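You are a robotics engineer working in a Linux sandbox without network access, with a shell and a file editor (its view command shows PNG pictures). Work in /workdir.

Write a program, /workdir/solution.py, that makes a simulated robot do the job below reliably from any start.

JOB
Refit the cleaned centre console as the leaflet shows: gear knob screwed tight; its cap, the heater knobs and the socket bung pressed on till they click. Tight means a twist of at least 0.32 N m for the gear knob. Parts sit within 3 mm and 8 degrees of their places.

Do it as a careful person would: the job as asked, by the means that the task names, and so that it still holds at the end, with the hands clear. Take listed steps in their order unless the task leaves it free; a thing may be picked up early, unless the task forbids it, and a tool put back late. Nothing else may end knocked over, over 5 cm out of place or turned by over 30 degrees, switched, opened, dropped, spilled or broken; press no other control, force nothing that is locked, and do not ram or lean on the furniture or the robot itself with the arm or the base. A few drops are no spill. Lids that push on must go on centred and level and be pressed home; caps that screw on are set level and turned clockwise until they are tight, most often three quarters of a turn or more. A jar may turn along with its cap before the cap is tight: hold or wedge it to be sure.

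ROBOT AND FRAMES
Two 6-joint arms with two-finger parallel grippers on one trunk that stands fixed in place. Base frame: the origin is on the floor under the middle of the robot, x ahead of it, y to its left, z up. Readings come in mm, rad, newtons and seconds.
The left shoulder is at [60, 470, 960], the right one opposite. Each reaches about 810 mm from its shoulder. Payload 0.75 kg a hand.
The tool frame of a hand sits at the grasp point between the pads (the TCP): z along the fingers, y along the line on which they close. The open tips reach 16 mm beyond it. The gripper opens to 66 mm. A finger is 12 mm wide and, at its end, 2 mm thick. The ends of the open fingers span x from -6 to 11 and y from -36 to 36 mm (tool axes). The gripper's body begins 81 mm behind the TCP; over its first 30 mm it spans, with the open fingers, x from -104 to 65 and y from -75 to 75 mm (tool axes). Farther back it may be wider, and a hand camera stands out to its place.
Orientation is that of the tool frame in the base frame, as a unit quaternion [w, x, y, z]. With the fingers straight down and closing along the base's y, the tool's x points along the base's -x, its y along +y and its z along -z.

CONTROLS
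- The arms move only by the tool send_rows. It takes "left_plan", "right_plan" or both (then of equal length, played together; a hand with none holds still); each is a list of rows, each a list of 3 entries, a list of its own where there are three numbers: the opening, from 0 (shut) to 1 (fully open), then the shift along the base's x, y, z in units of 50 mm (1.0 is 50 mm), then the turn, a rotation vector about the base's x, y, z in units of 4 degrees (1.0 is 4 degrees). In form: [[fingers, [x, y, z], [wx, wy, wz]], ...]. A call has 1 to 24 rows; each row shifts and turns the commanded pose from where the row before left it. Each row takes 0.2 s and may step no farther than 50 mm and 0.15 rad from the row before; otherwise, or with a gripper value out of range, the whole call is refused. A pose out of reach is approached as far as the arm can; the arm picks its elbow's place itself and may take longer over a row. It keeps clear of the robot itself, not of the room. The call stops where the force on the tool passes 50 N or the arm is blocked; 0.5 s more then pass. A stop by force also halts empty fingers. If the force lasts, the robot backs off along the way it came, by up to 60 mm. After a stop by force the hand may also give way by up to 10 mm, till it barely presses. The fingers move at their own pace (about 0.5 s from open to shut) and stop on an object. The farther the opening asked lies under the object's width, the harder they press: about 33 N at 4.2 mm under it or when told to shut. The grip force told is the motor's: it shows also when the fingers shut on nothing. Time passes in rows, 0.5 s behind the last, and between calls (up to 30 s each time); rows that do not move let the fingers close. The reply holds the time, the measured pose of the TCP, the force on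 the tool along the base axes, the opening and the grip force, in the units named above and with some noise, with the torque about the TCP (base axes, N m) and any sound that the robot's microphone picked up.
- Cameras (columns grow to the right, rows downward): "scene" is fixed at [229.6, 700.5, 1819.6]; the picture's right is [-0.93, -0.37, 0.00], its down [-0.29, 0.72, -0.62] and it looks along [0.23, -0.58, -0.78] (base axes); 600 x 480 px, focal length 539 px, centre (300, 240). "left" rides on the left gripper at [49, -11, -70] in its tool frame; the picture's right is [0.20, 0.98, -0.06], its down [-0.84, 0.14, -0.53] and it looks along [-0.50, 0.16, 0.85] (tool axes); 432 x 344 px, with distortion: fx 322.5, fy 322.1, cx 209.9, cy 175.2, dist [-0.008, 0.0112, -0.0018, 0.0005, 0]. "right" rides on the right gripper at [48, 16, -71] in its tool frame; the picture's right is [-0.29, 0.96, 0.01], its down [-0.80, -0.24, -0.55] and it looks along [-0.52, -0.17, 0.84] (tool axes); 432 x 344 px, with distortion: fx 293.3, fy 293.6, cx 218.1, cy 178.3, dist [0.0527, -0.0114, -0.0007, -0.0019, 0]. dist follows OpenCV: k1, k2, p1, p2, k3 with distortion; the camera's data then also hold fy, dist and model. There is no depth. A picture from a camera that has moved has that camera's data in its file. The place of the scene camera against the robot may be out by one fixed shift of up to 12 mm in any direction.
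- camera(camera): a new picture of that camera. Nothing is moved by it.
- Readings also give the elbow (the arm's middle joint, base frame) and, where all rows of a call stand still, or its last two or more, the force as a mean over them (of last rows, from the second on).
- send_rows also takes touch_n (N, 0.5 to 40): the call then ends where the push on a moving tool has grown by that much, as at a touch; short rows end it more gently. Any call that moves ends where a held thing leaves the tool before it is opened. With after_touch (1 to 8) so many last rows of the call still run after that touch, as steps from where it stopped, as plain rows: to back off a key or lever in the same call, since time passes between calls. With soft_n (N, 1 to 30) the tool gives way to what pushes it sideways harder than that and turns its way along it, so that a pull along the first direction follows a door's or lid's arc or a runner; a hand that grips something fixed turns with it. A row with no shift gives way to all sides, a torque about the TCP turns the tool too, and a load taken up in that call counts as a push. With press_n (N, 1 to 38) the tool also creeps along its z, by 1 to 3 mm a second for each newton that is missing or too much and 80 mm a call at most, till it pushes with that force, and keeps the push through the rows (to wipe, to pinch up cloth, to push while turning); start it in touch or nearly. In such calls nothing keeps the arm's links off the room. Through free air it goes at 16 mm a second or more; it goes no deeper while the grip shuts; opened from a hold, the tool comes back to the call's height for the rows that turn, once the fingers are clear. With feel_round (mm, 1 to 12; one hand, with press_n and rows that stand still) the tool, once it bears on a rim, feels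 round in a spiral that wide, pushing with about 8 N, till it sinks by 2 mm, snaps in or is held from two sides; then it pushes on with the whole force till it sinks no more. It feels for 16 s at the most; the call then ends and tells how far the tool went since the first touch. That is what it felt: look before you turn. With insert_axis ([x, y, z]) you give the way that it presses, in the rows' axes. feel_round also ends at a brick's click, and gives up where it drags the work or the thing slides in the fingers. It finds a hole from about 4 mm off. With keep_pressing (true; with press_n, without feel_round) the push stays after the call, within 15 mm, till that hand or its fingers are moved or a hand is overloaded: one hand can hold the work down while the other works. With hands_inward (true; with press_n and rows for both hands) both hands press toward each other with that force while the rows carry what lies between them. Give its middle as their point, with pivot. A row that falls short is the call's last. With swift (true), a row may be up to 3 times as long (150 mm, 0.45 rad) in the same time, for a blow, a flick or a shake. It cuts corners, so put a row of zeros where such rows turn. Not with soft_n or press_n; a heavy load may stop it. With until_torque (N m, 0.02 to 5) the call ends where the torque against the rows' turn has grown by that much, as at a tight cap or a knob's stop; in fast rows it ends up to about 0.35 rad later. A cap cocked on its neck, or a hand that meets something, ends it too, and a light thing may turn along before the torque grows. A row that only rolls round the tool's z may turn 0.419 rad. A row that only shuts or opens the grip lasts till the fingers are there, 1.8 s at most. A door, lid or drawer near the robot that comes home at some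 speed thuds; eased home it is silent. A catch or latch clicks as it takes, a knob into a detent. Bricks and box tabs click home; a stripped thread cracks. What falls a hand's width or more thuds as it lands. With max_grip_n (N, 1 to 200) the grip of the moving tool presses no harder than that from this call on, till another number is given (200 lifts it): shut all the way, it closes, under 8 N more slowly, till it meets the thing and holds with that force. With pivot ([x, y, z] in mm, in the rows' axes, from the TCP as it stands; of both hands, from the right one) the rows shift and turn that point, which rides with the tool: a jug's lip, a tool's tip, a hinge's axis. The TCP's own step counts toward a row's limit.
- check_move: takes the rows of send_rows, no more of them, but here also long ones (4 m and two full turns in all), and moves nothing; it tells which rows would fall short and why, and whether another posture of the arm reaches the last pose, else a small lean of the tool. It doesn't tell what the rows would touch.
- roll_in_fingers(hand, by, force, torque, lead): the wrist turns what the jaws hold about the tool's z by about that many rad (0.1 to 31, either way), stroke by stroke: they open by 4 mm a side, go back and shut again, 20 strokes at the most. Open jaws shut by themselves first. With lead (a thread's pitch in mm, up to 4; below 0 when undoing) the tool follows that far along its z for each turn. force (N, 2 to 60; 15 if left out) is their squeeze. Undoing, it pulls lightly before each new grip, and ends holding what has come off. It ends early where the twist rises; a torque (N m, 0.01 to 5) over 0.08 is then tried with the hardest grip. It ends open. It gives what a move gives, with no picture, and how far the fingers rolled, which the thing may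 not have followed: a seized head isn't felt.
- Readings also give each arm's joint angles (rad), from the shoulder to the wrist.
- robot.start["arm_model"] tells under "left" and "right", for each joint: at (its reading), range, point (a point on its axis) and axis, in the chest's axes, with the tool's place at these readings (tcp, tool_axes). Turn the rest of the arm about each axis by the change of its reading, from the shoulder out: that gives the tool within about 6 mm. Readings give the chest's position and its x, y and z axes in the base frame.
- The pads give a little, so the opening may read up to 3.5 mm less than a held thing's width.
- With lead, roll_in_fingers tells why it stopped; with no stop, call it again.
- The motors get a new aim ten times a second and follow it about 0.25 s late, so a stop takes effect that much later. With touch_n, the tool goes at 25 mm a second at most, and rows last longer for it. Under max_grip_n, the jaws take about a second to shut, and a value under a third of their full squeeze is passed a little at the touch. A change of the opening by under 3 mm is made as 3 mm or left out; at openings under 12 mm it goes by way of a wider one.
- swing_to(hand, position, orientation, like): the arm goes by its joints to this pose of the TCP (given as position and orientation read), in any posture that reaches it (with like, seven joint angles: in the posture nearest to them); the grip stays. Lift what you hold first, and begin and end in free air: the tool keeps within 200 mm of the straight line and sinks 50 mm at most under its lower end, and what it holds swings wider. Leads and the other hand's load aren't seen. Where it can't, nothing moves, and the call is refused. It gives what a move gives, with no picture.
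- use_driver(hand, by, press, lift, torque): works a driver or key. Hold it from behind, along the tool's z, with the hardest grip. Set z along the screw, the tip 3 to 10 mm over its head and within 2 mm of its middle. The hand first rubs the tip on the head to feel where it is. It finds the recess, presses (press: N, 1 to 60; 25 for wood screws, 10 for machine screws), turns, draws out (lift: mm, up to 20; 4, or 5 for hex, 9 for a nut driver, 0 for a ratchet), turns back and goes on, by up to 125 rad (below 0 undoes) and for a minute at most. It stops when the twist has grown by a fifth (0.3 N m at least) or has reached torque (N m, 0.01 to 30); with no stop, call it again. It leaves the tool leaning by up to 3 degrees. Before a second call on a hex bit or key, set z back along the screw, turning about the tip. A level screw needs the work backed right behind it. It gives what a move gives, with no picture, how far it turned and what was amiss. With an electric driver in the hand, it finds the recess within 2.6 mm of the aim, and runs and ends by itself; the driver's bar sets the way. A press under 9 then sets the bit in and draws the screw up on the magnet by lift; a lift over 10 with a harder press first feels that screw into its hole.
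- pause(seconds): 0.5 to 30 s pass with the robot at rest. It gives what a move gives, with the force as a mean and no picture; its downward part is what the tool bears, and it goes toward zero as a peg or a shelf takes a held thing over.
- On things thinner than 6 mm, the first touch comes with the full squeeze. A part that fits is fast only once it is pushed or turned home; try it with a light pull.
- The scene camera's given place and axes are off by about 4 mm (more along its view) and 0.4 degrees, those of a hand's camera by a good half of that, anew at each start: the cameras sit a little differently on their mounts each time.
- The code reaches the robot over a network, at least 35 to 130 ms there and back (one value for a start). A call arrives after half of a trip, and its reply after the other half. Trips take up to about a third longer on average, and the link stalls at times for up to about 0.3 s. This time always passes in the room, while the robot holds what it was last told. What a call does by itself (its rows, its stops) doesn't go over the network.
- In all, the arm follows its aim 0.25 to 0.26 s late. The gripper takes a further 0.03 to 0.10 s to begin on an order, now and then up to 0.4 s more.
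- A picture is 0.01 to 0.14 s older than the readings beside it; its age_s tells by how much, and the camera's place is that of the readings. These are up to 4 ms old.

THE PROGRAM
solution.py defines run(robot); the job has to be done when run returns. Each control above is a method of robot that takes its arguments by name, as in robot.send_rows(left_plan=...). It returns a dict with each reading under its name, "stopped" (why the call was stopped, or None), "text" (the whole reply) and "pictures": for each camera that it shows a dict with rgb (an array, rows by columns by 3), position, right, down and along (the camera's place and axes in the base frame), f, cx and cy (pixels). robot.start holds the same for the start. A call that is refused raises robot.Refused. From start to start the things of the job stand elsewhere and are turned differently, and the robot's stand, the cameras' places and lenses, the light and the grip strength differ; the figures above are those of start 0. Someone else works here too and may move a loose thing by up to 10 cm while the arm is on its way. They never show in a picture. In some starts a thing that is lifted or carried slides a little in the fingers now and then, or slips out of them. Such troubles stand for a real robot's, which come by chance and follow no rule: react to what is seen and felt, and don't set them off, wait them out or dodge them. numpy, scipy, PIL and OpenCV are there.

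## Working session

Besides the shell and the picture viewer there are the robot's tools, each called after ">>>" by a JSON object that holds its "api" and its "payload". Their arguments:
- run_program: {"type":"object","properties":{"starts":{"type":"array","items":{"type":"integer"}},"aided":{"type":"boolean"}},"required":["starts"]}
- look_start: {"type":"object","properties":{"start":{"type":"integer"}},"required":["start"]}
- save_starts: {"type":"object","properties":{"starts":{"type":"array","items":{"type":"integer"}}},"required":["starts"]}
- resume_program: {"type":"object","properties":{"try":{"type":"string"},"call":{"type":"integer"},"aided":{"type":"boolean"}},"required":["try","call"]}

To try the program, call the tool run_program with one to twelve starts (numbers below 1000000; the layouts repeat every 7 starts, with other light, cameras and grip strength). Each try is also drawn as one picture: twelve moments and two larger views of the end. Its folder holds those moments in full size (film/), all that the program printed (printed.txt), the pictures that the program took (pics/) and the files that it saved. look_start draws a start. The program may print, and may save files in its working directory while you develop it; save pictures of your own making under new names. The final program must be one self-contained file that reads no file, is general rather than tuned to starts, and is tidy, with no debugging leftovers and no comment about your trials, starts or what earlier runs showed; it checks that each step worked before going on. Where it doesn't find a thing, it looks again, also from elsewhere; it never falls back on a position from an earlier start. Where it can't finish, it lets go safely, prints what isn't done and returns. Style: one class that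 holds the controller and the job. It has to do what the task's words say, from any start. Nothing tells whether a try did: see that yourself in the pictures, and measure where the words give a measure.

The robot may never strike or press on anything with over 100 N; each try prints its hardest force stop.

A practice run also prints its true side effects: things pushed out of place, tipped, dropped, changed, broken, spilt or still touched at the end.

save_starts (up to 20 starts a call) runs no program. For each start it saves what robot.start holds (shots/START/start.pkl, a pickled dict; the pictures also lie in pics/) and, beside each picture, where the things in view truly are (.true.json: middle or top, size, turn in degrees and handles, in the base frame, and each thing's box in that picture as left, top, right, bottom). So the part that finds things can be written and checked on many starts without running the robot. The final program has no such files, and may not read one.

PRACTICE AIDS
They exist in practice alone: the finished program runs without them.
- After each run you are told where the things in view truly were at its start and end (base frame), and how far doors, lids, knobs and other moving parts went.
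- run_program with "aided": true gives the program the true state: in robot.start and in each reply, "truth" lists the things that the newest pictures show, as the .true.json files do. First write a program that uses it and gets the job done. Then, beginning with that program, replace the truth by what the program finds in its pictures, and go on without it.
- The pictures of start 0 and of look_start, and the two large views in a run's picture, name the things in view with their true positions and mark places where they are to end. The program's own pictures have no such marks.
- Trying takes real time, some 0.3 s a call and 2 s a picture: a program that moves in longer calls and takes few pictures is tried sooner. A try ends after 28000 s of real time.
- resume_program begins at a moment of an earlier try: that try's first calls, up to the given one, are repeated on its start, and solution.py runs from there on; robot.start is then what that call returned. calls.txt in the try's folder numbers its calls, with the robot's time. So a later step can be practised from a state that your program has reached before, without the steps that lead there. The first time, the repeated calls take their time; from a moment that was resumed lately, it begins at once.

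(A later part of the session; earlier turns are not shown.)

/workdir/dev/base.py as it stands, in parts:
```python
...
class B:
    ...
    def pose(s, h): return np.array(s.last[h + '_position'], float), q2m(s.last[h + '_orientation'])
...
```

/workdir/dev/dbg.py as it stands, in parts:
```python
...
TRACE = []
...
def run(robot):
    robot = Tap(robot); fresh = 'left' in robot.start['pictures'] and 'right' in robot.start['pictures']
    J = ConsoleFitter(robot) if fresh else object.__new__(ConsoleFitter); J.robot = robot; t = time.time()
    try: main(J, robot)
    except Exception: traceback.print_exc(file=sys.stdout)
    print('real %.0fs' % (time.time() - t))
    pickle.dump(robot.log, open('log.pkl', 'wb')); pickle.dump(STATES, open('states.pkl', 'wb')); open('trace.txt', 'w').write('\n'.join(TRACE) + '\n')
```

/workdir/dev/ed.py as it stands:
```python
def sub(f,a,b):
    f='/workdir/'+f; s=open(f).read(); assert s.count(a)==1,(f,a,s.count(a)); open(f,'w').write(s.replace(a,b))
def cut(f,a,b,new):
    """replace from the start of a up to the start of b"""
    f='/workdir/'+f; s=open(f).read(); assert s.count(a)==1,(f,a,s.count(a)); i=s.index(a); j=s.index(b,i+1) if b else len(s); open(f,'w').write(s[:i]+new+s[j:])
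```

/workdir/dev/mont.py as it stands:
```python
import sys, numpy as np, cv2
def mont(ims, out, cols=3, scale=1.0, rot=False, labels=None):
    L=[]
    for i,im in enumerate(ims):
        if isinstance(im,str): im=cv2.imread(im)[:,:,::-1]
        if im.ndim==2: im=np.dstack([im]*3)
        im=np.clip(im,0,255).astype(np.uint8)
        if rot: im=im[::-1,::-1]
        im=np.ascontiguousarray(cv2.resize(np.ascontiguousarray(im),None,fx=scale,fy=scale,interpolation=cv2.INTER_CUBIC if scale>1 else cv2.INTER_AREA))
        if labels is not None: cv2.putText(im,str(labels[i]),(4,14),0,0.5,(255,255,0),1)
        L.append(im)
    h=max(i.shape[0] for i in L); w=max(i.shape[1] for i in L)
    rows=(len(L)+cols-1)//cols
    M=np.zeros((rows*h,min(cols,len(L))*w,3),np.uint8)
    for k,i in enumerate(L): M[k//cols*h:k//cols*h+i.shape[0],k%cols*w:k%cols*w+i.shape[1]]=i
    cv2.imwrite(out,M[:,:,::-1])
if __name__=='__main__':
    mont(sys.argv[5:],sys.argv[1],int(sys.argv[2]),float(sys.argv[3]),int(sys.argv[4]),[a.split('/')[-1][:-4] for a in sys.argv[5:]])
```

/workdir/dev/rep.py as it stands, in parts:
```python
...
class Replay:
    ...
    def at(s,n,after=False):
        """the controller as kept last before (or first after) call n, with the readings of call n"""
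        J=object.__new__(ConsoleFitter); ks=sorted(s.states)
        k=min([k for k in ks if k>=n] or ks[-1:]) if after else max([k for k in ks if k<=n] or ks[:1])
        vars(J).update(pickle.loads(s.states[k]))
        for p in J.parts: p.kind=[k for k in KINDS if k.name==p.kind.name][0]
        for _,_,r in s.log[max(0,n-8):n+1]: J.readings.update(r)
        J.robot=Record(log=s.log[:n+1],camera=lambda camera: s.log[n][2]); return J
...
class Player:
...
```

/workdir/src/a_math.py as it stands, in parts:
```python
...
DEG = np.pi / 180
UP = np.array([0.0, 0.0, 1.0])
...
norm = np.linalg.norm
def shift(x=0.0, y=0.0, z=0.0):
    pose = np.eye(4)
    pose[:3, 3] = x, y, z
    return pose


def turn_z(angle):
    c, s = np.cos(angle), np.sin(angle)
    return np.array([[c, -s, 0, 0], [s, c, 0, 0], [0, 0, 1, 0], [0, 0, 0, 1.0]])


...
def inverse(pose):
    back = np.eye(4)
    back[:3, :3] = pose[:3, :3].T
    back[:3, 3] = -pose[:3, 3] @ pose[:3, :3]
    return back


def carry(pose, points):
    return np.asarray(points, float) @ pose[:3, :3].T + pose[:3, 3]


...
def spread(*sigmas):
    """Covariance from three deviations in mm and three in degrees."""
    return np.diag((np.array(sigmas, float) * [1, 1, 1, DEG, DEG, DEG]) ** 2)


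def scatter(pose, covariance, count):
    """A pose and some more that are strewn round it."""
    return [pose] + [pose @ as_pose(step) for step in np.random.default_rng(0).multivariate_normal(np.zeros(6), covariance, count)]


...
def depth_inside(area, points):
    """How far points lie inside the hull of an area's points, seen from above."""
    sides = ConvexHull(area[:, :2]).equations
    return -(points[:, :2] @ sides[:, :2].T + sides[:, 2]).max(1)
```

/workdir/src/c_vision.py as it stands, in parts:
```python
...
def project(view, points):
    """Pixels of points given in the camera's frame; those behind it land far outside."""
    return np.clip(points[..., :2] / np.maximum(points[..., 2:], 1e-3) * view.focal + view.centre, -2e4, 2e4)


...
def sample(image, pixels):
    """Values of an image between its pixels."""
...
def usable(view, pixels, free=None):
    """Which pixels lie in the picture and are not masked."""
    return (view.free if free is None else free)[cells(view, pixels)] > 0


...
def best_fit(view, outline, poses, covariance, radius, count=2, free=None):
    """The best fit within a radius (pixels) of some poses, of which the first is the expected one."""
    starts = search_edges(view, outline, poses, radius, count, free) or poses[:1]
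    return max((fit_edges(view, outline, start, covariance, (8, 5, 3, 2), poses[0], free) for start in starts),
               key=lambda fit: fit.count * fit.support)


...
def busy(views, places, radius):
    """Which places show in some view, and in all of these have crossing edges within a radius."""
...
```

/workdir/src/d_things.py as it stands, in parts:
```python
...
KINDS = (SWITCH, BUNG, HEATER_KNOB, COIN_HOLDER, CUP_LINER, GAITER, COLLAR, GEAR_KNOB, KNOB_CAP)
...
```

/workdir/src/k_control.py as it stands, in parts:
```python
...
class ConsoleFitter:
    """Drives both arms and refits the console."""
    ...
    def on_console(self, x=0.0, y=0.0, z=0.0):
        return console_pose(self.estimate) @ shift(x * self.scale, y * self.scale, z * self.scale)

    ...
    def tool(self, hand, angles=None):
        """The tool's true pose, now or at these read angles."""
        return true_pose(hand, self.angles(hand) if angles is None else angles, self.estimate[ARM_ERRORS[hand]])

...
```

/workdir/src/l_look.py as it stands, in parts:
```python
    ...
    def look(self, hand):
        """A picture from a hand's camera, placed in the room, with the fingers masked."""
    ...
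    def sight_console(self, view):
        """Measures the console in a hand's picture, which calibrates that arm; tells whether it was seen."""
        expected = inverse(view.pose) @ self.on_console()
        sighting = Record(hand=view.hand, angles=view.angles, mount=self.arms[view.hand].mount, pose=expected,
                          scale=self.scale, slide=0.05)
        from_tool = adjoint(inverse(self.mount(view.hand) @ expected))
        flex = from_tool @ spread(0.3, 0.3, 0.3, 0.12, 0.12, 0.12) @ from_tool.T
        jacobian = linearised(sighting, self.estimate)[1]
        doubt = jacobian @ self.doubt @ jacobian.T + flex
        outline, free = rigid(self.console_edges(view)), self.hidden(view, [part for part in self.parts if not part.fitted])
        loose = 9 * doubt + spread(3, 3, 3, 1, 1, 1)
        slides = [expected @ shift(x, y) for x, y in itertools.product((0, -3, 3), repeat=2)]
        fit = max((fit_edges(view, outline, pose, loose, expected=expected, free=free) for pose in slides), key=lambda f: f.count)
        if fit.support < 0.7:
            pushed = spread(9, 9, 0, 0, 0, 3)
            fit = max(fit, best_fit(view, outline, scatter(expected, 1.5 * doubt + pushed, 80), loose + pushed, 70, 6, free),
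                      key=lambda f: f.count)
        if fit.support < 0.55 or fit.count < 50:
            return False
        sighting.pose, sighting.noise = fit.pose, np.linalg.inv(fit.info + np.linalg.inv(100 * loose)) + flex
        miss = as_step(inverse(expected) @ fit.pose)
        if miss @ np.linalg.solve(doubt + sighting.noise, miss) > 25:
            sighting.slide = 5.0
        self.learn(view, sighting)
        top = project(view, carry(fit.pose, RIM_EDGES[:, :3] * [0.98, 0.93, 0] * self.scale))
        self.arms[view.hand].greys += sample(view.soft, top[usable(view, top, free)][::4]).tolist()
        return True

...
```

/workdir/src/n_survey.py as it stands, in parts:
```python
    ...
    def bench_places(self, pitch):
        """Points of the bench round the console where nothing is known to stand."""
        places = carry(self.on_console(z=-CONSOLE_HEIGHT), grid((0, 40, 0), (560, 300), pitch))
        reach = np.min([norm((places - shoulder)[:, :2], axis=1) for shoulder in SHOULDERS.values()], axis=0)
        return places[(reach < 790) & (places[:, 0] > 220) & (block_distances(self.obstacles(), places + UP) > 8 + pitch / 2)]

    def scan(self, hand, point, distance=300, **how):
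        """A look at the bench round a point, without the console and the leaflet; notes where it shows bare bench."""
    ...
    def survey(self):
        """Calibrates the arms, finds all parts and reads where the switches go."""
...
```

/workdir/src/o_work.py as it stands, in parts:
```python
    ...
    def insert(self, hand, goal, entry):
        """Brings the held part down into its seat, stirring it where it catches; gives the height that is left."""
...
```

View /workdir/tmp/m.png

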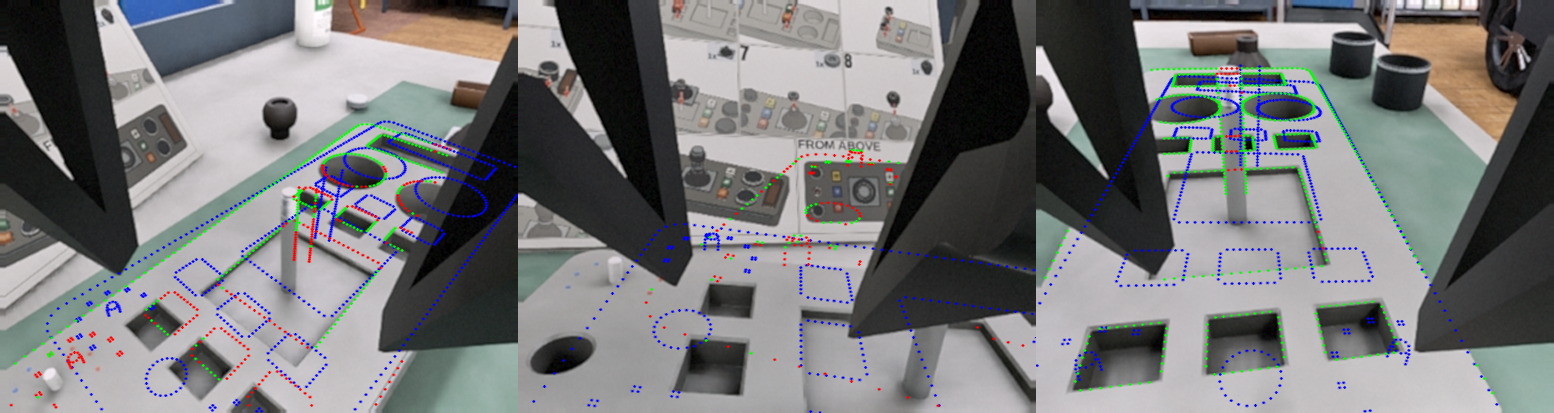

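```bash
cd /workdir && cat > tmp/e.py <<'E'
import sys; sys.path.insert(0,'dev')
from ed import *
cut('src/l_look.py','''        if fit.support < 0.7:
            pushed''','        if fit.support < 0.55 or','''        pushed = spread(9, 9, 0, 0, 0, 3)
        for share in (1.5, 0.6, 0.2):
            if fit.support < 0.7:
                poses = [expected] + scatter(expected if share > 1 else fit.pose, share * (doubt + pushed), 100)
                fit = max(fit, best_fit(view, outline, poses, loose + pushed, 70, 8, free), key=lambda f: f.count)
''')
sub('src/a_math.py','''"""A pose and some more that are strewn round it."""
    return [pose] + [pose''','''"""Poses that are strewn round a pose."""
    return [pose''')
E
python tmp/e.py && python dev/build.py dev/dbg.py && cat > tmp/cal2.py <<'E'
import sys; sys.path.insert(0,'dev')
from rep import *
rng=np.random.default_rng(1)
for f in sys.argv[1:]:
  R=Replay(f); good=R.at(0).estimate
  cams=[n for n,e in enumerate(R.log[:28]) if e[0]=='camera']
  for n in (cams[1],[n for n in cams if R.log[n][1]['camera']=='right'][0]):
    for a in range(8):
        J=ConsoleFitter(Record(start=R.log[0][2])); J.first_estimate[30:]=good[30:]+[50*np.cos(a*.785),50*np.sin(a*.785),rng.uniform(-10,10),rng.normal()*.5*DEG,rng.uniform(-.03,.03)]; J.estimate=J.first_estimate.copy()
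        J.readings.update(R.log[n-1][2]); J.readings.update(R.log[n][2]); J.robot=Record(log=R.log[:n+1],camera=lambda camera: R.log[n][2])
        v=J.look(R.log[n][1]['camera']); t=time.time(); r=J.sight_console(v); G=R.at(0); ref=inverse(G.tool(v.hand,v.angles))@G.on_console()
        print(S.TRACE[-1].split('sup')[1].split()[0],'%.0f'%norm((inverse(J.tool(v.hand))@J.on_console()-ref)[:3,3]) if r else 'X',end=' | ')
    print()
E
python tmp/cal2.py 020_start0 020_start1
```

```text
0.94 2 | 0.94 4 | 0.94 10 | 0.94 9 | 0.95 8 | 0.94 1 | 0.78 12 | 0.94 17 | 
0.97 2 | 0.97 13 | 0.97 8 | 0.97 6 | 0.97 1 | 0.97 1 | 0.97 2 | 0.97 1 | 
0.93 13 | 0.94 4 | 0.94 1 | 0.93 12 | 0.93 4 | 0.93 2 | 0.89 14 | 0.93 10 | 
0.96 4 | 0.96 14 | 0.96 7 | 0.96 0 | 0.96 0 | 0.96 6 | 0.96 6 | 0.96 1 | 
```

>>> {"api": "run_program", "payload": {"starts": [1,2,3,4,5,6,7], "aided": true}}

```text
start 1: the program ran to its end; ended at 899 s after 557 calls; force stops 0; side effects: none; picture: runs/023_start1/film.png
truly, at the start (base frame, mm): centre console middle [504.0, -127.0, 789.0], turned -76.0 degrees; red switch middle [351.0, 226.0, 743.0], turned -100.0 degrees; blue switch middle [277.0, 12.0, 743.0], turned -88.0 degrees; yellow switch middle [360.0, 342.0, 743.0], turned -91.0 degrees; orange switch middle [253.0, 59.0, 743.0], turned -126.0 degrees; green switch middle [316.0, 84.0, 743.0], turned -124.0 degrees; white switch middle [307.0, 281.0, 743.0], turned -97.0 degrees; cup liner middle [373.0, -375.0, 754.0], turned -84.0 degrees; cup liner middle [423.0, -473.0, 754.0], turned -51.0 degrees; coin holder middle [608.0, -531.0, 744.0], turned -64.0 degrees; gear gaiter middle [548.0, -406.0, 757.0], turned -70.0 degrees; gaiter collar middle [599.0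, 325.0, 735.0], turned -51.0 degrees; gear knob middle [723.0, -258.0, 753.0], turned -103.0 degrees; knob cap middle [722.0, -393.0, 738.0], turned -93.0 degrees; heater knob middle [429.0, 133.0, 740.0], turned -87.0 degrees; heater knob middle [446.0, 207.0, 740.0], turned -114.0 degrees
truly, at the end (base frame, mm): centre console middle [506.0, -128.0, 789.0], turned -77.0 degrees; red switch middle [440.0, -30.0, 774.0], turned -77.0 degrees; blue switch middle [480.0, -20.0, 774.0], turned -77.0 degrees; yellow switch middle [521.0, -11.0, 774.0], turned -77.0 degrees; orange switch middle [475.0, -178.0, 774.0], turned -76.0 degrees; green switch middle [515.0, -168.0, 774.0], turned -76.0 degrees; white switch middle [555.0, -158.0, 774.0], turned -77.0 degrees; cup liner middle [373.0, -375.0, 754.0], turned -84.0 degrees; cup liner middle [423.0, -473.0, 754.0], turned -51.0 degrees; coin holder middle [608.0, -531.0, 744.0], turned -64.0 degrees; gear gaiter middle [548.0, -406.0, 757.0], turned -70.0 degrees; gaiter collar middle [599.0, 325.0, 735.0], turned -51.0 degrees; gear knob middle [723.0, -258.0, 753.0], turned -103.0 degrees; knob cap middle [722.0, -393.0, 738.0], turned -93.0 degrees; heater knob middle [429.0, 133.0, 740.0], turned -87.0 degrees; heater knob middle [515.0, 45.0, 785.0], turned 155.0 degrees
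Stopped because the heater knob was not found. Not fitted: heater knob, cup liner, cup liner, coin holder, gaiter, collar, gear knob, knob cap.
real 705s

start 2: the program did not end by itself; ended at 174 s after 83 calls; force stops 0; side effects: none; picture: runs/023_start2/film.png
truly, at the start (base frame, mm): centre console middle [584.0, -61.0, 803.0], turned -88.0 degrees; red switch middle [415.0, 225.0, 755.0], turned -100.0 degrees; blue switch middle [364.0, 31.0, 755.0], turned -50.0 degrees; white switch middle [478.0, 332.0, 755.0], turned -52.0 degrees; orange switch middle [317.0, 90.0, 755.0], turned -109.0 degrees; yellow switch middle [420.0, 319.0, 755.0], turned -87.0 degrees; green switch middle [309.0, 242.0, 755.0], turned -79.0 degrees; cup liner middle [477.0, -387.0, 766.0], turned -85.0 degrees; cup liner middle [543.0, -533.0, 766.0], turned -80.0 degrees; coin holder middle [662.0, -495.0, 756.0], turned -74.0 degrees; gear gaiter middle [602.0, -405.0, 769.0], turned -73.0 degrees; gaiter collar middle [681.0, 296.0, 746.0], turned -103.0 degrees; gear knob middle [743.0, -304.0, 765.0], turned -68.0 degrees; knob cap middle [673.0, -346.0, 749.0], turned -90.0 degrees; heater knob middle [557.0, 239.0, 751.0], turned -44.0 degrees; heater knob middle [475.0, 240.0, 751.0], turned -80.0 degrees
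truly, at the end (base frame, mm): centre console middle [584.0, -61.0, 803.0], turned -88.0 degrees; red switch middle [415.0, 225.0, 755.0], turned -100.0 degrees; white switch middle [478.0, 332.0, 755.0], turned -52.0 degrees; yellow switch middle [420.0, 319.0, 755.0], turned -87.0 degrees; green switch middle [309.0, 242.0, 755.0], turned -79.0 degrees; cup liner middle [477.0, -387.0, 766.0], turned -85.0 degrees; cup liner middle [543.0, -533.0, 766.0], turned -80.0 degrees; coin holder middle [662.0, -495.0, 756.0], turned -74.0 degrees; gear gaiter middle [602.0, -405.0, 769.0], turned -73.0 degrees; gear knob middle [743.0, -304.0, 765.0], turned -68.0 degrees; knob cap middle [673.0, -346.0, 749.0], turned -90.0 degrees; heater knob middle [557.0, 239.0, 751.0], turned -44.0 degrees; heater knob middle [475.0, 240.0, 751.0], turned -80.0 degrees; socket bung middle [698.0, 205.0, 757.0], turned -58.0 degrees; leaflet middle [901.0, -123.0, 882.0], turned -86.0 degrees

start 3: the program ran to its end; ended at 770 s after 449 calls; force stops 0; side effects: none; picture: runs/023_start3/film.png
truly, at the start (base frame, mm): centre console middle [522.0, -181.0, 791.0], turned -97.0 degrees; red switch middle [495.0, 214.0, 748.0], turned -105.0 degrees; blue switch middle [420.0, 96.0, 748.0], turned -105.0 degrees; green switch middle [418.0, 150.0, 748.0], turned -90.0 degrees; orange switch middle [513.0, 101.0, 748.0], turned -92.0 degrees; yellow switch middle [481.0, 318.0, 748.0], turned -94.0 degrees; white switch middle [617.0, 313.0, 748.0], turned -129.0 degrees; cup liner middle [369.0, -329.0, 758.0], turned -71.0 degrees; cup liner middle [361.0, -418.0, 758.0], turned -81.0 degrees; coin holder middle [512.0, -556.0, 749.0],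 turned -101.0 degrees; gear gaiter middle [470.0, -457.0, 761.0], turned -87.0 degrees; gaiter collar middle [740.0, 256.0, 740.0], turned -99.0 degrees; gear knob middle [625.0, -442.0, 757.0], turned -112.0 degrees; knob cap middle [726.0, -423.0, 742.0], turned -79.0 degrees; heater knob middle [550.0, 194.0, 745.0], turned -93.0 degrees; heater knob middle [550.0, 248.0, 745.0], turned -77.0 degrees
truly, at the end (base frame, mm): centre console middle [523.0, -179.0, 791.0], turned -97.0 degrees; red switch middle [497.0, -68.0, 777.0], turned -97.0 degrees; blue switch middle [536.0, -73.0, 777.0], turned -97.0 degrees; green switch middle [575.0, -78.0, 777.0], turned -97.0 degrees; orange switch middle [513.0, 101.0, 748.0], turned -92.0 degrees; yellow switch middle [383.0, 3.0, 748.0], turned -38.0 degrees; white switch middle [558.0, -223.0, 777.0], turned -97.0 degrees; cup liner middle [369.0, -329.0, 758.0], turned -71.0 degrees; cup liner middle [361.0, -418.0, 758.0], turned -81.0 degrees; coin holder middle [512.0, -556.0, 749.0], turned -101.0 degrees; gear gaiter middle [470.0, -457.0, 761.0], turned -87.0 degrees; gear knob middle [625.0, -442.0, 757.0], turned -112.0 degrees; knob cap middle [726.0, -423.0, 742.0], turned -79.0 degrees; heater knob middle [550.0, 194.0, 745.0], turned -93.0 degrees; heater knob middle [550.0, 248.0, 745.0], turned -77.0 degrees
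Stopped because the yellow switch would not go home. Not fitted: yellow switch, orange switch, socket bung, heater knob, heater knob, cup liner, cup liner, coin holder, gaiter, collar, gear knob, knob cap.
real 594s

start 4: the program ran to its end; ended at 552 s after 333 calls; force stops 0; side effects: none; picture: runs/023_start4/film.png
truly, at the start (base frame, mm): centre console middle [521.0, -13.0, 800.0], turned -101.0 degrees; red switch middle [483.0, 301.0, 755.0], turned -80.0 degrees; blue switch middle [365.0, 231.0, 755.0], turned -118.0 degrees; green switch middle [384.0, 312.0, 755.0], turned -123.0 degrees; orange switch middle [415.0, 217.0, 755.0], turned -96.0 degrees; white switch middle [503.0, 344.0, 755.0], turned -81.0 degrees; yellow switch middle [414.0, 414.0, 755.0], turned -79.0 degrees; cup liner middle [493.0, -314.0, 766.0], turned -74.0 degrees; cup liner middle [506.0, -438.0, 766.0], turned -46.0 degrees; coin holder middle [619.0, -435.0, 756.0], turned -90.0 degrees; gear gaiter middle [587.0, -311.0, 769.0], turned -81.0 degrees; gaiter collar middle [647.0, 392.0, 747.0], turned -94.0 degrees; gear knob middle [686.0, -283.0, 765.0], turned -115.0 degrees; knob cap middle [675.0, -363.0, 750.0], turned -101.0 degrees; heater knob middle [678.0, 161.0, 752.0], turned -48.0 degrees; heater knob middle [586.0, 262.0, 752.0], turned -66.0 degrees
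truly, at the end (base frame, mm): centre console middle [522.0, -14.0, 800.0], turned -101.0 degrees; red switch middle [502.0, 100.0, 785.0], turned -101.0 degrees; blue switch middle [542.0, 93.0, 785.0], turned -101.0 degrees; green switch middle [582.0, 85.0, 785.0], turned -100.0 degrees; orange switch middle [415.0, 217.0, 755.0], turned -96.0 degrees; white switch middle [515.0, -53.0, 785.0], turned -101.0 degrees; yellow switch middle [554.0, -61.0, 785.0], turned -101.0 degrees; cup liner middle [493.0, -314.0, 766.0], turned -74.0 degrees; cup liner middle [506.0, -438.0, 766.0], turned -46.0 degrees; coin holder middle [619.0, -435.0, 756.0], turned -90.0 degrees; gear gaiter middle [587.0, -311.0, 769.0], turned -81.0 degrees; gaiter collar middle [647.0, 392.0, 747.0], turned -94.0 degrees; gear knob middle [686.0, -283.0, 765.0], turned -115.0 degrees; knob cap middle [675.0, -363.0, 750.0], turned -101.0 degrees; heater knob middle [678.0, 161.0, 752.0], turned -48.0 degrees; heater knob middle [586.0, 262.0, 752.0], turned -66.0 degrees
Stopped because the orange switch would not go home. Not fitted: orange switch, socket bung, heater knob, heater knob, cup liner, cup liner, coin holder, gaiter, collar, gear knob, knob cap.
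real 491s

start 5: the program did not end by itself; ended at 172 s after 85 calls; force stops 0; side effects: none; picture: runs/023_start5/film.png
truly, at the start (base frame, mm): centre console middle [497.0, -20.0, 805.0], turned -91.0 degrees; red switch middle [423.0, 317.0, 761.0], turned -93.0 degrees; blue switch middle [360.0, 195.0, 761.0], turned -85.0 degrees; green switch middle [377.0, 373.0, 761.0], turned -73.0 degrees; orange switch middle [449.0, 256.0, 761.0], turned -83.0 degrees; white switch middle [461.0, 412.0, 761.0], turned -102.0 degrees; yellow switch middle [384.0, 453.0, 761.0], turned -110.0 degrees; cup liner middle [435.0, -297.0, 771.0], turned -97.0 degrees; cup liner middle [437.0, -403.0, 771.0], turned -79.0 degrees; coin holder middle [589.0, -416.0, 762.0], turned -103.0 degrees; gear gaiter middle [558.0, -323.0, 774.0], turned -76.0 degrees; gaiter collar middle [619.0, 451.0, 753.0], turned -57.0 degrees; gear knob middle [665.0, -291.0, 770.0], turned -88.0 degrees; knob cap middle [733.0, -366.0, 755.0], turned -99.0 degrees; heater knob middle [541.0, 326.0, 758.0], turned -88.0 degrees; heater knob middle [541.0, 407.0, 758.0], turned -66.0 degrees
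truly, at the end (base frame, mm): centre console middle [497.0, -20.0, 805.0], turned -91.0 degrees; red switch middle [423.0, 317.0, 761.0], turned -93.0 degrees; blue switch middle [360.0, 195.0, 761.0], turned -85.0 degrees; green switch middle [377.0, 373.0, 761.0], turned -73.0 degrees; orange switch middle [449.0, 256.0, 761.0], turned -83.0 degrees; white switch middle [461.0, 412.0, 761.0], turned -102.0 degrees; yellow switch middle [384.0, 453.0, 761.0], turned -110.0 degrees; cup liner middle [435.0, -297.0, 771.0], turned -97.0 degrees; cup liner middle [437.0, -403.0, 771.0], turned -79.0 degrees; coin holder middle [589.0, -416.0, 762.0], turned -103.0 degrees; gear gaiter middle [558.0, -323.0, 774.0], turned -76.0 degrees; gaiter collar middle [619.0, 451.0, 753.0], turned -57.0 degrees; gear knob middle [665.0, -291.0, 770.0], turned -88.0 degrees; knob cap middle [733.0, -366.0, 755.0], turned -99.0 degrees; heater knob middle [541.0, 326.0, 758.0], turned -88.0 degrees; heater knob middle [541.0, 407.0, 758.0], turned -66.0 degrees

start 6: the program ran to its end; ended at 1592 s after 1285 calls; force stops 1, the hardest at 50 N; side effects: none; picture: runs/023_start6/film.png
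truly, at the start (base frame, mm): centre console middle [533.0, -30.0, 785.0], turned -69.0 degrees; red switch middle [468.0, 206.0, 742.0], turned -73.0 degrees; blue switch middle [380.0, 196.0, 742.0], turned -72.0 degrees; green switch middle [403.0, 279.0, 742.0], turned -90.0 degrees; orange switch middle [320.0, 217.0, 742.0], turned -73.0 degrees; white switch middle [280.0, 336.0, 742.0], turned -113.0 degrees; yellow switch middle [332.0, 343.0, 742.0], turned -44.0 degrees; cup liner middle [410.0, -238.0, 753.0], turned -56.0 degrees; cup liner middle [479.0, -333.0, 753.0], turned -49.0 degrees; coin holder middle [572.0, -411.0, 743.0], turned -46.0 degrees; gear gaiter middle [572.0, -288.0, 755.0], turned -58.0 degrees; gaiter collar middle [668.0, 382.0, 735.0], turned -70.0 degrees; gear knob middle [675.0, -252.0, 752.0], turned -99.0 degrees; knob cap middle [744.0, -391.0, 737.0], turned -107.0 degrees; heater knob middle [523.0, 309.0, 740.0], turned -83.0 degrees; heater knob middle [570.0, 346.0, 740.0], turned -102.0 degrees
truly, at the end (base frame, mm): centre console middle [531.0, -31.0, 785.0], turned -68.0 degrees; red switch middle [455.0, 52.0, 771.0], turned -68.0 degrees; blue switch middle [492.0, 66.0, 771.0], turned -68.0 degrees; green switch middle [528.0, 81.0, 771.0], turned -68.0 degrees; orange switch middle [509.0, -81.0, 771.0], turned -68.0 degrees; white switch middle [545.0, -67.0, 771.0], turned -68.0 degrees; yellow switch middle [581.0, -52.0, 771.0], turned -68.0 degrees; cup liner middle [600.0, -108.0, 762.0], turned -133.0 degrees; cup liner middle [534.0, -135.0, 761.0], turned -34.0 degrees; coin holder middle [589.0, -177.0, 770.0], turned -68.0 degrees; gear gaiter middle [519.0, 0.0, 792.0], turned -68.0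 degrees; gaiter collar middle [518.0, -1.0, 822.0], turned -69.0 degrees; gear knob middle [519.0, -1.0, 848.0], turned 74.0 degrees; knob cap middle [519.0, -1.0, 871.0], turned -61.0 degrees; heater knob middle [515.0, 132.0, 782.0], turned -107.0 degrees; heater knob middle [429.0, 97.0, 782.0], turned -137.0 degrees
real 1761s

start 7: the program ran to its end; ended at 632 s after 344 calls; force stops 0; side effects: none; picture: runs/023_start7/film.png
truly, at the start (base frame, mm): centre console middle [547.0, -70.0, 805.0], turned -80.0 degrees; red switch middle [545.0, 271.0, 755.0], turned -105.0 degrees; blue switch middle [446.0, 196.0, 755.0], turned -82.0 degrees; yellow switch middle [451.0, 373.0, 755.0], turned -102.0 degrees; orange switch middle [515.0, 212.0, 755.0], turned -132.0 degrees; green switch middle [519.0, 332.0, 755.0], turned -91.0 degrees; white switch middle [487.0, 259.0, 755.0], turned -85.0 degrees; cup liner middle [488.0, -359.0, 767.0], turned -78.0 degrees; cup liner middle [411.0, -478.0, 767.0], turned -82.0 degrees; coin holder middle [538.0, -497.0, 757.0], turned -74.0 degrees; gear gaiter middle [605.0, -371.0, 771.0], turned -100.0 degrees; gaiter collar middle [746.0, 319.0, 747.0], turned -89.0 degrees; gear knob middle [731.0, -341.0, 766.0], turned -93.0 degrees; knob cap middle [705.0, -502.0, 749.0], turned -100.0 degrees; heater knob middle [642.0, 216.0, 752.0], turned -97.0 degrees; heater knob middle [620.0, 314.0, 752.0], turned -83.0 degrees
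truly, at the end (base frame, mm): centre console middle [547.0, -70.0, 805.0], turned -80.0 degrees; red switch middle [482.0, 42.0, 789.0], turned -80.0 degrees; blue switch middle [527.0, 50.0, 789.0], turned -80.0 degrees; yellow switch middle [572.0, 57.0, 789.0], turned -80.0 degrees; orange switch middle [515.0, 212.0, 755.0], turned -132.0 degrees; green switch middle [519.0, 332.0, 755.0], turned -91.0 degrees; cup liner middle [488.0, -359.0, 767.0], turned -78.0 degrees; cup liner middle [411.0, -478.0, 767.0], turned -82.0 degrees; coin holder middle [538.0, -497.0, 757.0], turned -74.0 degrees; gear gaiter middle [605.0, -371.0, 771.0], turned -100.0 degrees; gaiter collar middle [746.0, 319.0, 747.0], turned -89.0 degrees; gear knob middle [731.0, -341.0, 766.0], turned -93.0 degrees; knob cap middle [705.0, -502.0, 749.0], turned -100.0 degrees; heater knob middle [642.0, 216.0, 752.0], turned -97.0 degrees; heater knob middle [620.0, 314.0, 752.0], turned -83.0 degrees; socket bung middle [733.0, 230.0, 758.0], turned -56.0 degrees
Stopped because no hand can take the white switch where it lies. Not fitted: white switch, green switch, orange switch, socket bung, heater knob, heater knob, cup liner, cup liner, coin holder, gaiter, collar, gear knob, knob cap.
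real 517s
```

```bash
cd /workdir; ls runs/023_start2 | head; cat runs/023_start2/printed.txt | tail; tail -3 runs/023_start2/calls.txt; python dev/sm.py 023_start1 023_start3 023_start4 023_start6 023_start7
```

```text
calls.txt
film
film.png
pics
printed.txt
solution.py
81 169.6 s camera
82 173.8 s send_rows
83 173.9 s camera
== 023_start1
 c38 c3 c13 survey 124 [ 507.8 -120.2  774.9] k 0.982 306s
yellow switch 124: L28/3.8 m93 h99 h85 s12 s0 i0.6(96)
blue switch 164: R16/2.4 m81 h100 h94 c2 s11 s0 i0.2(95)
red switch 202: L16/3.2 m96 h99 h90 s1 i-0.1(91)
white switch 238: L0/0.4(rest) m93 h100 h99 c! s0 R8/1.7 m90 h99 h85 s1 i0.0(100)
green switch 300: R12/2.6 m88 h99 h93 s0 i0.2(95)
orange switch 329: R0/1.8 m85 h99 h85 s0 i-0.1(95)
socket bung 359: L8/1.3 m89 h84 h86 s5 snap P23 i-0.1(95)
heater knob 400: L12/1.7 m85 h81 h82 c! s9 s1 snap P24 i0.6(91)
heater knob 441: SEARCH441
== 023_start3
 c17 c3 c2 c16 survey 86 [ 523.2 -181.4  777.8] k 0.947 240s
green switch 86: L0/0.3(rest) m86 h98 h98 c! s0 R28/3.3 m88 h98 h90 c2 s11 s0 i0.4(95)
blue switch 151: L0/0.3(rest) m85 h100 h98 c! s0 R20/2.4 m93 h98 h92 s0 i0.6(96)
red switch 215: L4/0.4(rest) m91 h99 h98 c! s0 R12/1.9 m95 h99 h93 s2 P39 i0.7(97)
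white switch 292: L4/0.3(rest) m86 h97 h96 c! s0 R4/1.7 m97 h99 h90 s1 i0.7(100)
yellow switch 357: L4/0.5(rest) m86 h99 h99 c! s-0 R4/1.6 m86!396 SEARCH396 R4/1.6 m98!406 SEARCH406 R4/1.6 m98!416 SEARCH416 R4/1.6 m98!426 SEARCH426 R4/1.6 m98!436 SEARCH436 R4/1.6 m97!446
== 023_start4
 c18 c3 c2 c6 survey 74 [524.9  -9.5 786.9] k 0.969 221s
green switch 74: L0/0.3(rest) m85 h96 h94 c! s-1 L24/2.8 m94 h98 h97 s12 s1 i0.4(90)
blue switch 130: L12/2.5 m86 h98 h96 s1 i-0.3(92)
red switch 160: L4/2.0 m98 h98 h95 s1 i0.6(94)
yellow switch 189: L0/0.2(rest) m97 h97 h98 c! s-0 R28/3.0 m98 h99 h92 s13 s1 i0.6(100)
white switch 248: L0/0.3(rest) m98 h99 h99 c! s0 R24/2.7 m96 h92~2 h87 s0 i-0.0(100)
orange switch 303: L32/4.8 m94!307 SEARCH307 L32/4.8 m91!311 SEARCH311 L32/4.8 m95!315 SEARCH315 L32/4.8 m89!319 SEARCH319 L32/4.8 m96!323 SEARCH323 L32/4.8 m95!327 SEARCH327 L32/4.8 m88!331
== 023_start6
 c9 c7 c10 survey 74 [533.1 -31.2 771.9] k 0.932 219s
green switch 74: L16/2.4 m84 h99 h90 s0 i0.5(91)
blue switch 104: L12/2.5 m78 h100 h89 s0 i0.2(93)
red switch 133: L8/2.0 m83 h100 h87 s0 i0.1(97)
yellow switch 161: L0/0.3(rest) m92 h100 h99 c! s1 R28/3.1 m92 h92 h88 s11 s0 i0.9(98)
white switch 221: L0/0.5(rest) m90 h99 h99 c! s1 R16/2.2 m90 h96 h90 s0 i1.0(100)
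orange switch 291: L0/0.2(rest) m91 h99 h99 c! s1 R8/1.7 m89 h98 h88 s1 i0.3(99)
socket bung 359: L12/1.4 m85 h89 h85 s5 P37 i1.9(91) s7 P38 i3.0(93)@428 s7 P36 i3.7(94)@452 L8/1.4 m86 h89 h90 s10 s6 P39 i2.1(92) s6 P35 i3.4(93)@524 s6 P35 <546  2 (left): the force on the tool passed its limit at 50 N (the read> i-0.1(94)
heater knob 549: L4/1.2 m90 h87 h87 s2 P36 i0.9(91) s5 snap P29 i-0.0(89)
heater knob 614: L0/1.0 m90 h87 h86 s2 P37 i1.0(89) s5 snap P24 i0.4(88)
cup liner 672: R20/3.1 m84 h79!690 R20/3.1 m83 h78 h79 s30 s27 P33 i1.0(84)
cup liner 743: R4/1.6 m82 h75 h69 s30 P37 i-0.1(77)
coin holder 793: R12/1.9 m86 h84 h77 c! s-0 i-1.1(92)
gaiter 826: R28/1.8 m79 h66 h69 s71 s4 s-0 i-0.2(82)
collar 868: L28/3.5 m86 h85 h79 creep!889 s-0 i-0.1(79)
gear knob 904: R28/1.5 m87 h83 h73 s-1 screw929 ....................... c5 i-0.1(78)
knob cap 1219: R28/2.8 m88 h73 h73 s4 s2 P38 i1.7(98) s5 snap P20 i0.6(96)
== 023_start7
 c6 c3 c3 survey 88 [547.  -68.8 789.3] k 1.078 235s
yellow switch 88: L32/3.7 m97 h99 h92 s14 s0 i0.2(98)
blue switch 122: L20/2.7 m83 h99 h94 s1 i0.3(97)
red switch 152: L12/2.0 m96 h99 h90~3 s1 i0.3(95)
white switch 183: L0/0.3(rest) m93 h99 h99 c! s1 R24/2.7 m80!216/t90 SEARCH216
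```

```bash
cd /workdir && free -m; cat /sys/fs/cgroup/memory.max /sys/fs/cgroup/memory.events 2>/dev/null; dmesg 2>/dev/null | tail -3; du -sh runs; df -h . | tail -1; grep -v console runs/023_start1/trace.txt | head -30 | cut -c1-110
```

```text
               total        used        free      shared  buff/cache   available
Mem:            3983         336        3286          13         585        3646
Swap:              0           0           0
2.8G	runs
/dev/vda        252G  4.4G   77G   6% /
    cand 25 switch 15226 0.91 0.90 0.89 0.87 0.84 0.80 0.67 0.66
    cand 25 socket bung 14541 0.80 0.47 0.45
    cand 25 heater knob 18148 0.87 0.79 0.49 0.47
    cand 25 coin holder 34524 0.59 0.42 0.42
    cand 25 cup liner 27569 0.78 0.75 0.35 0.30
    cand 25 gaiter 33150 0.87 0.34 0.29
    cand 25 collar 16100 0.82 0.54 0.52
    cand 25 gear knob 23128 0.87 0.39 0.35
    cand 25 knob cap 16781 0.84 0.82 0.75
    cand 47 heater knob 13702 0.43 0.42 0.40
    cand 47 coin holder 29982 0.60 0.45 0.44
survey 124 [ 507.8 -120.2  774.9] k 0.982 306s
   yellow switch False [356.4 346.4 730.9] -90 [146 138  72]
   blue switch False [280.   16.  730.6] -87 [ 37  74 107]
   red switch False [349.5 230.3 730.5] -101 [136  63  65]
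   white switch False [305.4 285.5 731.1] -97 [133 130 132]
   green switch False [316.6  88.  730.7] -124 [ 74 106  81]
   orange switch False [254.5  62.3 730.7] -126 [135  93  58]
   socket bung False [509.9 129.2 731.1] -75 [80 49 47]
   heater knob False [445.2 213.4 731. ] -75 [54 57 60]
   heater knob True [ 507.8 -120.2  774.9] -75 None
   cup liner False [ 381.2 -369.3  731.1] -75 [32 34 36]
   cup liner False [ 431.9 -465.7  730.9] -75 [30 31 34]
   coin holder False [ 616.  -518.2  730.6] -70 [28 27 22]
   gaiter False [ 557.8 -399.1  730.6] -69 [48 45 46]
   collar False [595.1 333.1 730.3] -75 [108 111 114]
   gear knob False [ 730.8 -250.6  730.6] -75 [45 43 44]
   knob cap False [432.2 136.4 730.6] -75 [69 71 76]
PART yellow switch 124 clock 272.3
  route 124 left lean 28 cost 3.8 entry 13.8 [520.   -3.4 761.2] 1.8s
```

```bash
cd /workdir && cat > tmp/sv.py <<'E'
import sys,resource; sys.path.insert(0,'dev')
from rep import *
import cProfile,pstats
R=Replay(sys.argv[1]); P=Player(R.log,0); P.start=R.log[0][2]; P.Refused=KeyError
m0=resource.getrusage(0).ru_maxrss
J=ConsoleFitter(P); cProfile.run('J.survey()','tmp/prof'); print((resource.getrusage(0).ru_maxrss-m0)/1e3,'MB')
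pstats.Stats('tmp/prof').strip_dirs().sort_stats('cumtime').print_stats(16)
E
python tmp/sv.py 023_start7 | cut -c1-110 | grep -v '^$'
```

```text
786.992 MB
Tue Jan  5 01:21:10 2027    tmp/prof
         18964395 function calls (18962896 primitive calls) in 65.938 seconds
   Ordered by: cumulative time
   List reduced from 419 to 16 due to restriction <16>
   ncalls  tottime  percall  cumtime  percall filename:lineno(function)
        1    0.000    0.000   65.940   65.940 {built-in method builtins.exec}
        1    0.000    0.000   65.940   65.940 <string>:1(<module>)
        1    0.000    0.000   65.940   65.940 solution.py:1696(_)
     18/1    0.001    0.000   65.938   65.938 solution.py:1683(<lambda>)
        1    0.000    0.000   65.937   65.937 solution.py:1385(survey)
        1    0.004    0.004   60.941   60.941 solution.py:1357(search_bench)
        1    0.006    0.006   59.888   59.888 solution.py:1341(identify)
        9    0.000    0.000   57.522    6.391 solution.py:1700(_)
       95    0.025    0.000   57.522    0.605 solution.py:1328(candidates)
       13    0.013    0.001   55.604    4.277 solution.py:441(best_places)
      134    8.687    0.065   55.559    0.415 solution.py:422(sweep)
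    18147    0.119    0.000   21.066    0.001 solution.py:633(<lambda>)
    16429    0.059    0.000   20.324    0.001 solution.py:637(outline)
    16429    0.809    0.000   20.264    0.001 solution.py:256(solids_outline)
    15457    9.696    0.001   12.537    0.001 solution.py:413(match_edges)
    97495   11.655    0.000   12.334    0.000 solution.py:291(project)
```

```bash
cd /workdir && cat > tmp/grab.py <<'E'
"""keeps the survey's raw views of tries"""
import sys; sys.path.insert(0,'dev')
from rep import *
import os,re
for f in sys.argv[1:]:
    R=Replay(f); n1=sorted(R.states)[0]
    cams=[n for n in range(1,n1+1) if R.log[n][0]=='camera' and R.log[n][1]['camera']!='scene']
    last=max(int(l.split()[1]) for l in R.trace[:R.trace.index([l for l in R.trace if l.startswith('survey')][0])] if l.strip().startswith('console'))
    cams=[n for n in cams if n>last][1:]
    T={}
    for _,_,r in R.log[:n1+1]:
        for t in r.get('truth',[]): T[t['name'],tuple(np.round(np.array(t['centre'])/20))]=t
    pickle.dump((R.states[n1],[R.log[n] for n in cams],list(T.values())),open(f'tmp/sv_{f}.pkl','wb')); print(f,len(cams),len(T))
E
python tmp/grab.py 020_start0 023_start1 023_start3 023_start4 023_start6 023_start7
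cat > dev/svl.py <<'E'
import sys; sys.path.insert(0,'/workdir/dev')
from rep import *
NAMES={'gear gaiter':'gaiter','gaiter collar':'collar'}
def load(f,count=25):
    st,cams,T=pickle.load(open(f'/workdir/tmp/sv_{f}.pkl','rb')); J=object.__new__(ConsoleFitter); vars(J).update(pickle.loads(st))
    for p in J.parts: p.kind=[k for k in KINDS if k.name==p.kind.name][0]; p.lost=True; p.colour=None
    J.ground=np.empty((0,3)); views=[]
    for e in cams[:count]:
        J.readings.update(e[2]); J.robot=Record(log=[e],camera=lambda camera:e[2]); J.look_at=lambda hand,*a,**k:J.look(hand)
        views.append(J.scan(e[1]['camera'],None))
    c=[t for t in T if t['name']=='centre console'][0]; W=J.on_console()@inverse(shift(*c['centre'][:2],c['foot_top_z'][0]+45*c['size'][0]/400)@turn_z(c['yaw']*DEG))
    truth=[(t['name'],'switch' if 'switch' in t['name'] else NAMES.get(t['name'],t['name']),W@shift(*t['centre'][:2],t['foot_top_z'][0])@turn_z(t['yaw']*DEG)) for t in T if 'foot_top_z' in t]
    return J,views,[t for t in truth if t[1] in [k.name for k in KINDS]]
E
cat > tmp/b.py <<'E'
import sys; sys.path.insert(0,'dev')
from svl import *
ims=[]
for f in ('023_start1','023_start4'):
    J,views,T=load(f); b=J.bench_places(3.5); b=b[depth_inside(J.ground,b)>-5]; m=busy(views,b+15*UP,23)
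    x,y=np.meshgrid(np.arange(900,200,-1.5),np.arange(620,-720,-1.5),indexing='ij'); P=np.stack([x,y,0*x+J.table],-1).reshape(-1,3)
    im=np.zeros((len(P),3)); best=np.full(len(P),1e9); cnt=np.zeros(len(P))
    for v in views:
        q=carry(inverse(v.pose),P); u=project(v,q); d=norm(q,axis=1); ok=usable(v,u)&(d<560); cnt+=ok; ok&=d<best; im[ok]=sample(v.rgb,u[ok]); best[ok]=d[ok]
    im=im.reshape(x.shape+(3,)); print(len(b),m.sum(),np.percentile(cnt[cnt>0],[10,50,90]))
    for p in b[m]: im[int((900-p[0])/1.5),min(int((620-p[1])/1.5),893)]=255,0,255
    ims.append(im)
mont(ims,'tmp/m.png',2,.85)
E
python tmp/b.py
```

```text
020_start0 26 16
023_start1 47 16
023_start3 28 20
023_start4 25 16
023_start6 25 16
023_start7 31 16
7187 1664 [10. 10. 15.]
32784 2714 [12. 13. 13.]
```

View /workdir/tmp/m.png

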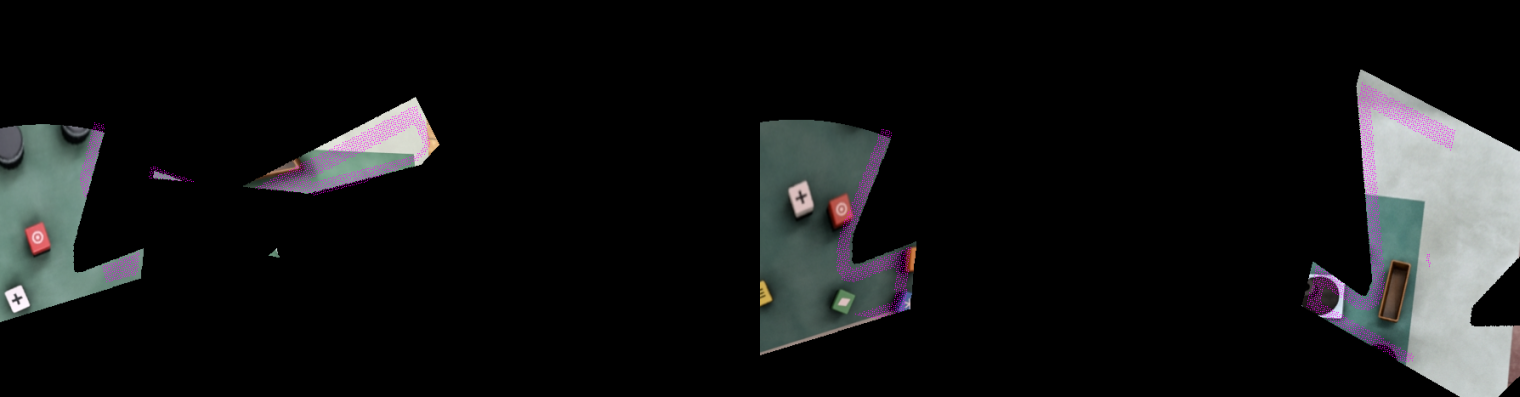

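```bash
cd /workdir && sed -i 's/\[R.log\[n\] for n in cams\]/[(R.log[n][0],R.log[n][1],{k:v for e in R.log[n-4:n+1] for k,v in e[2].items()}) for n in cams]/' tmp/grab.py && python tmp/grab.py 020_start0 023_start1 023_start3 023_start4 023_start6 023_start7 >/dev/null; python tmp/b.py
```

```text
36680 16416 [1. 3. 4.]
33909 15458 [2. 3. 5.]
```

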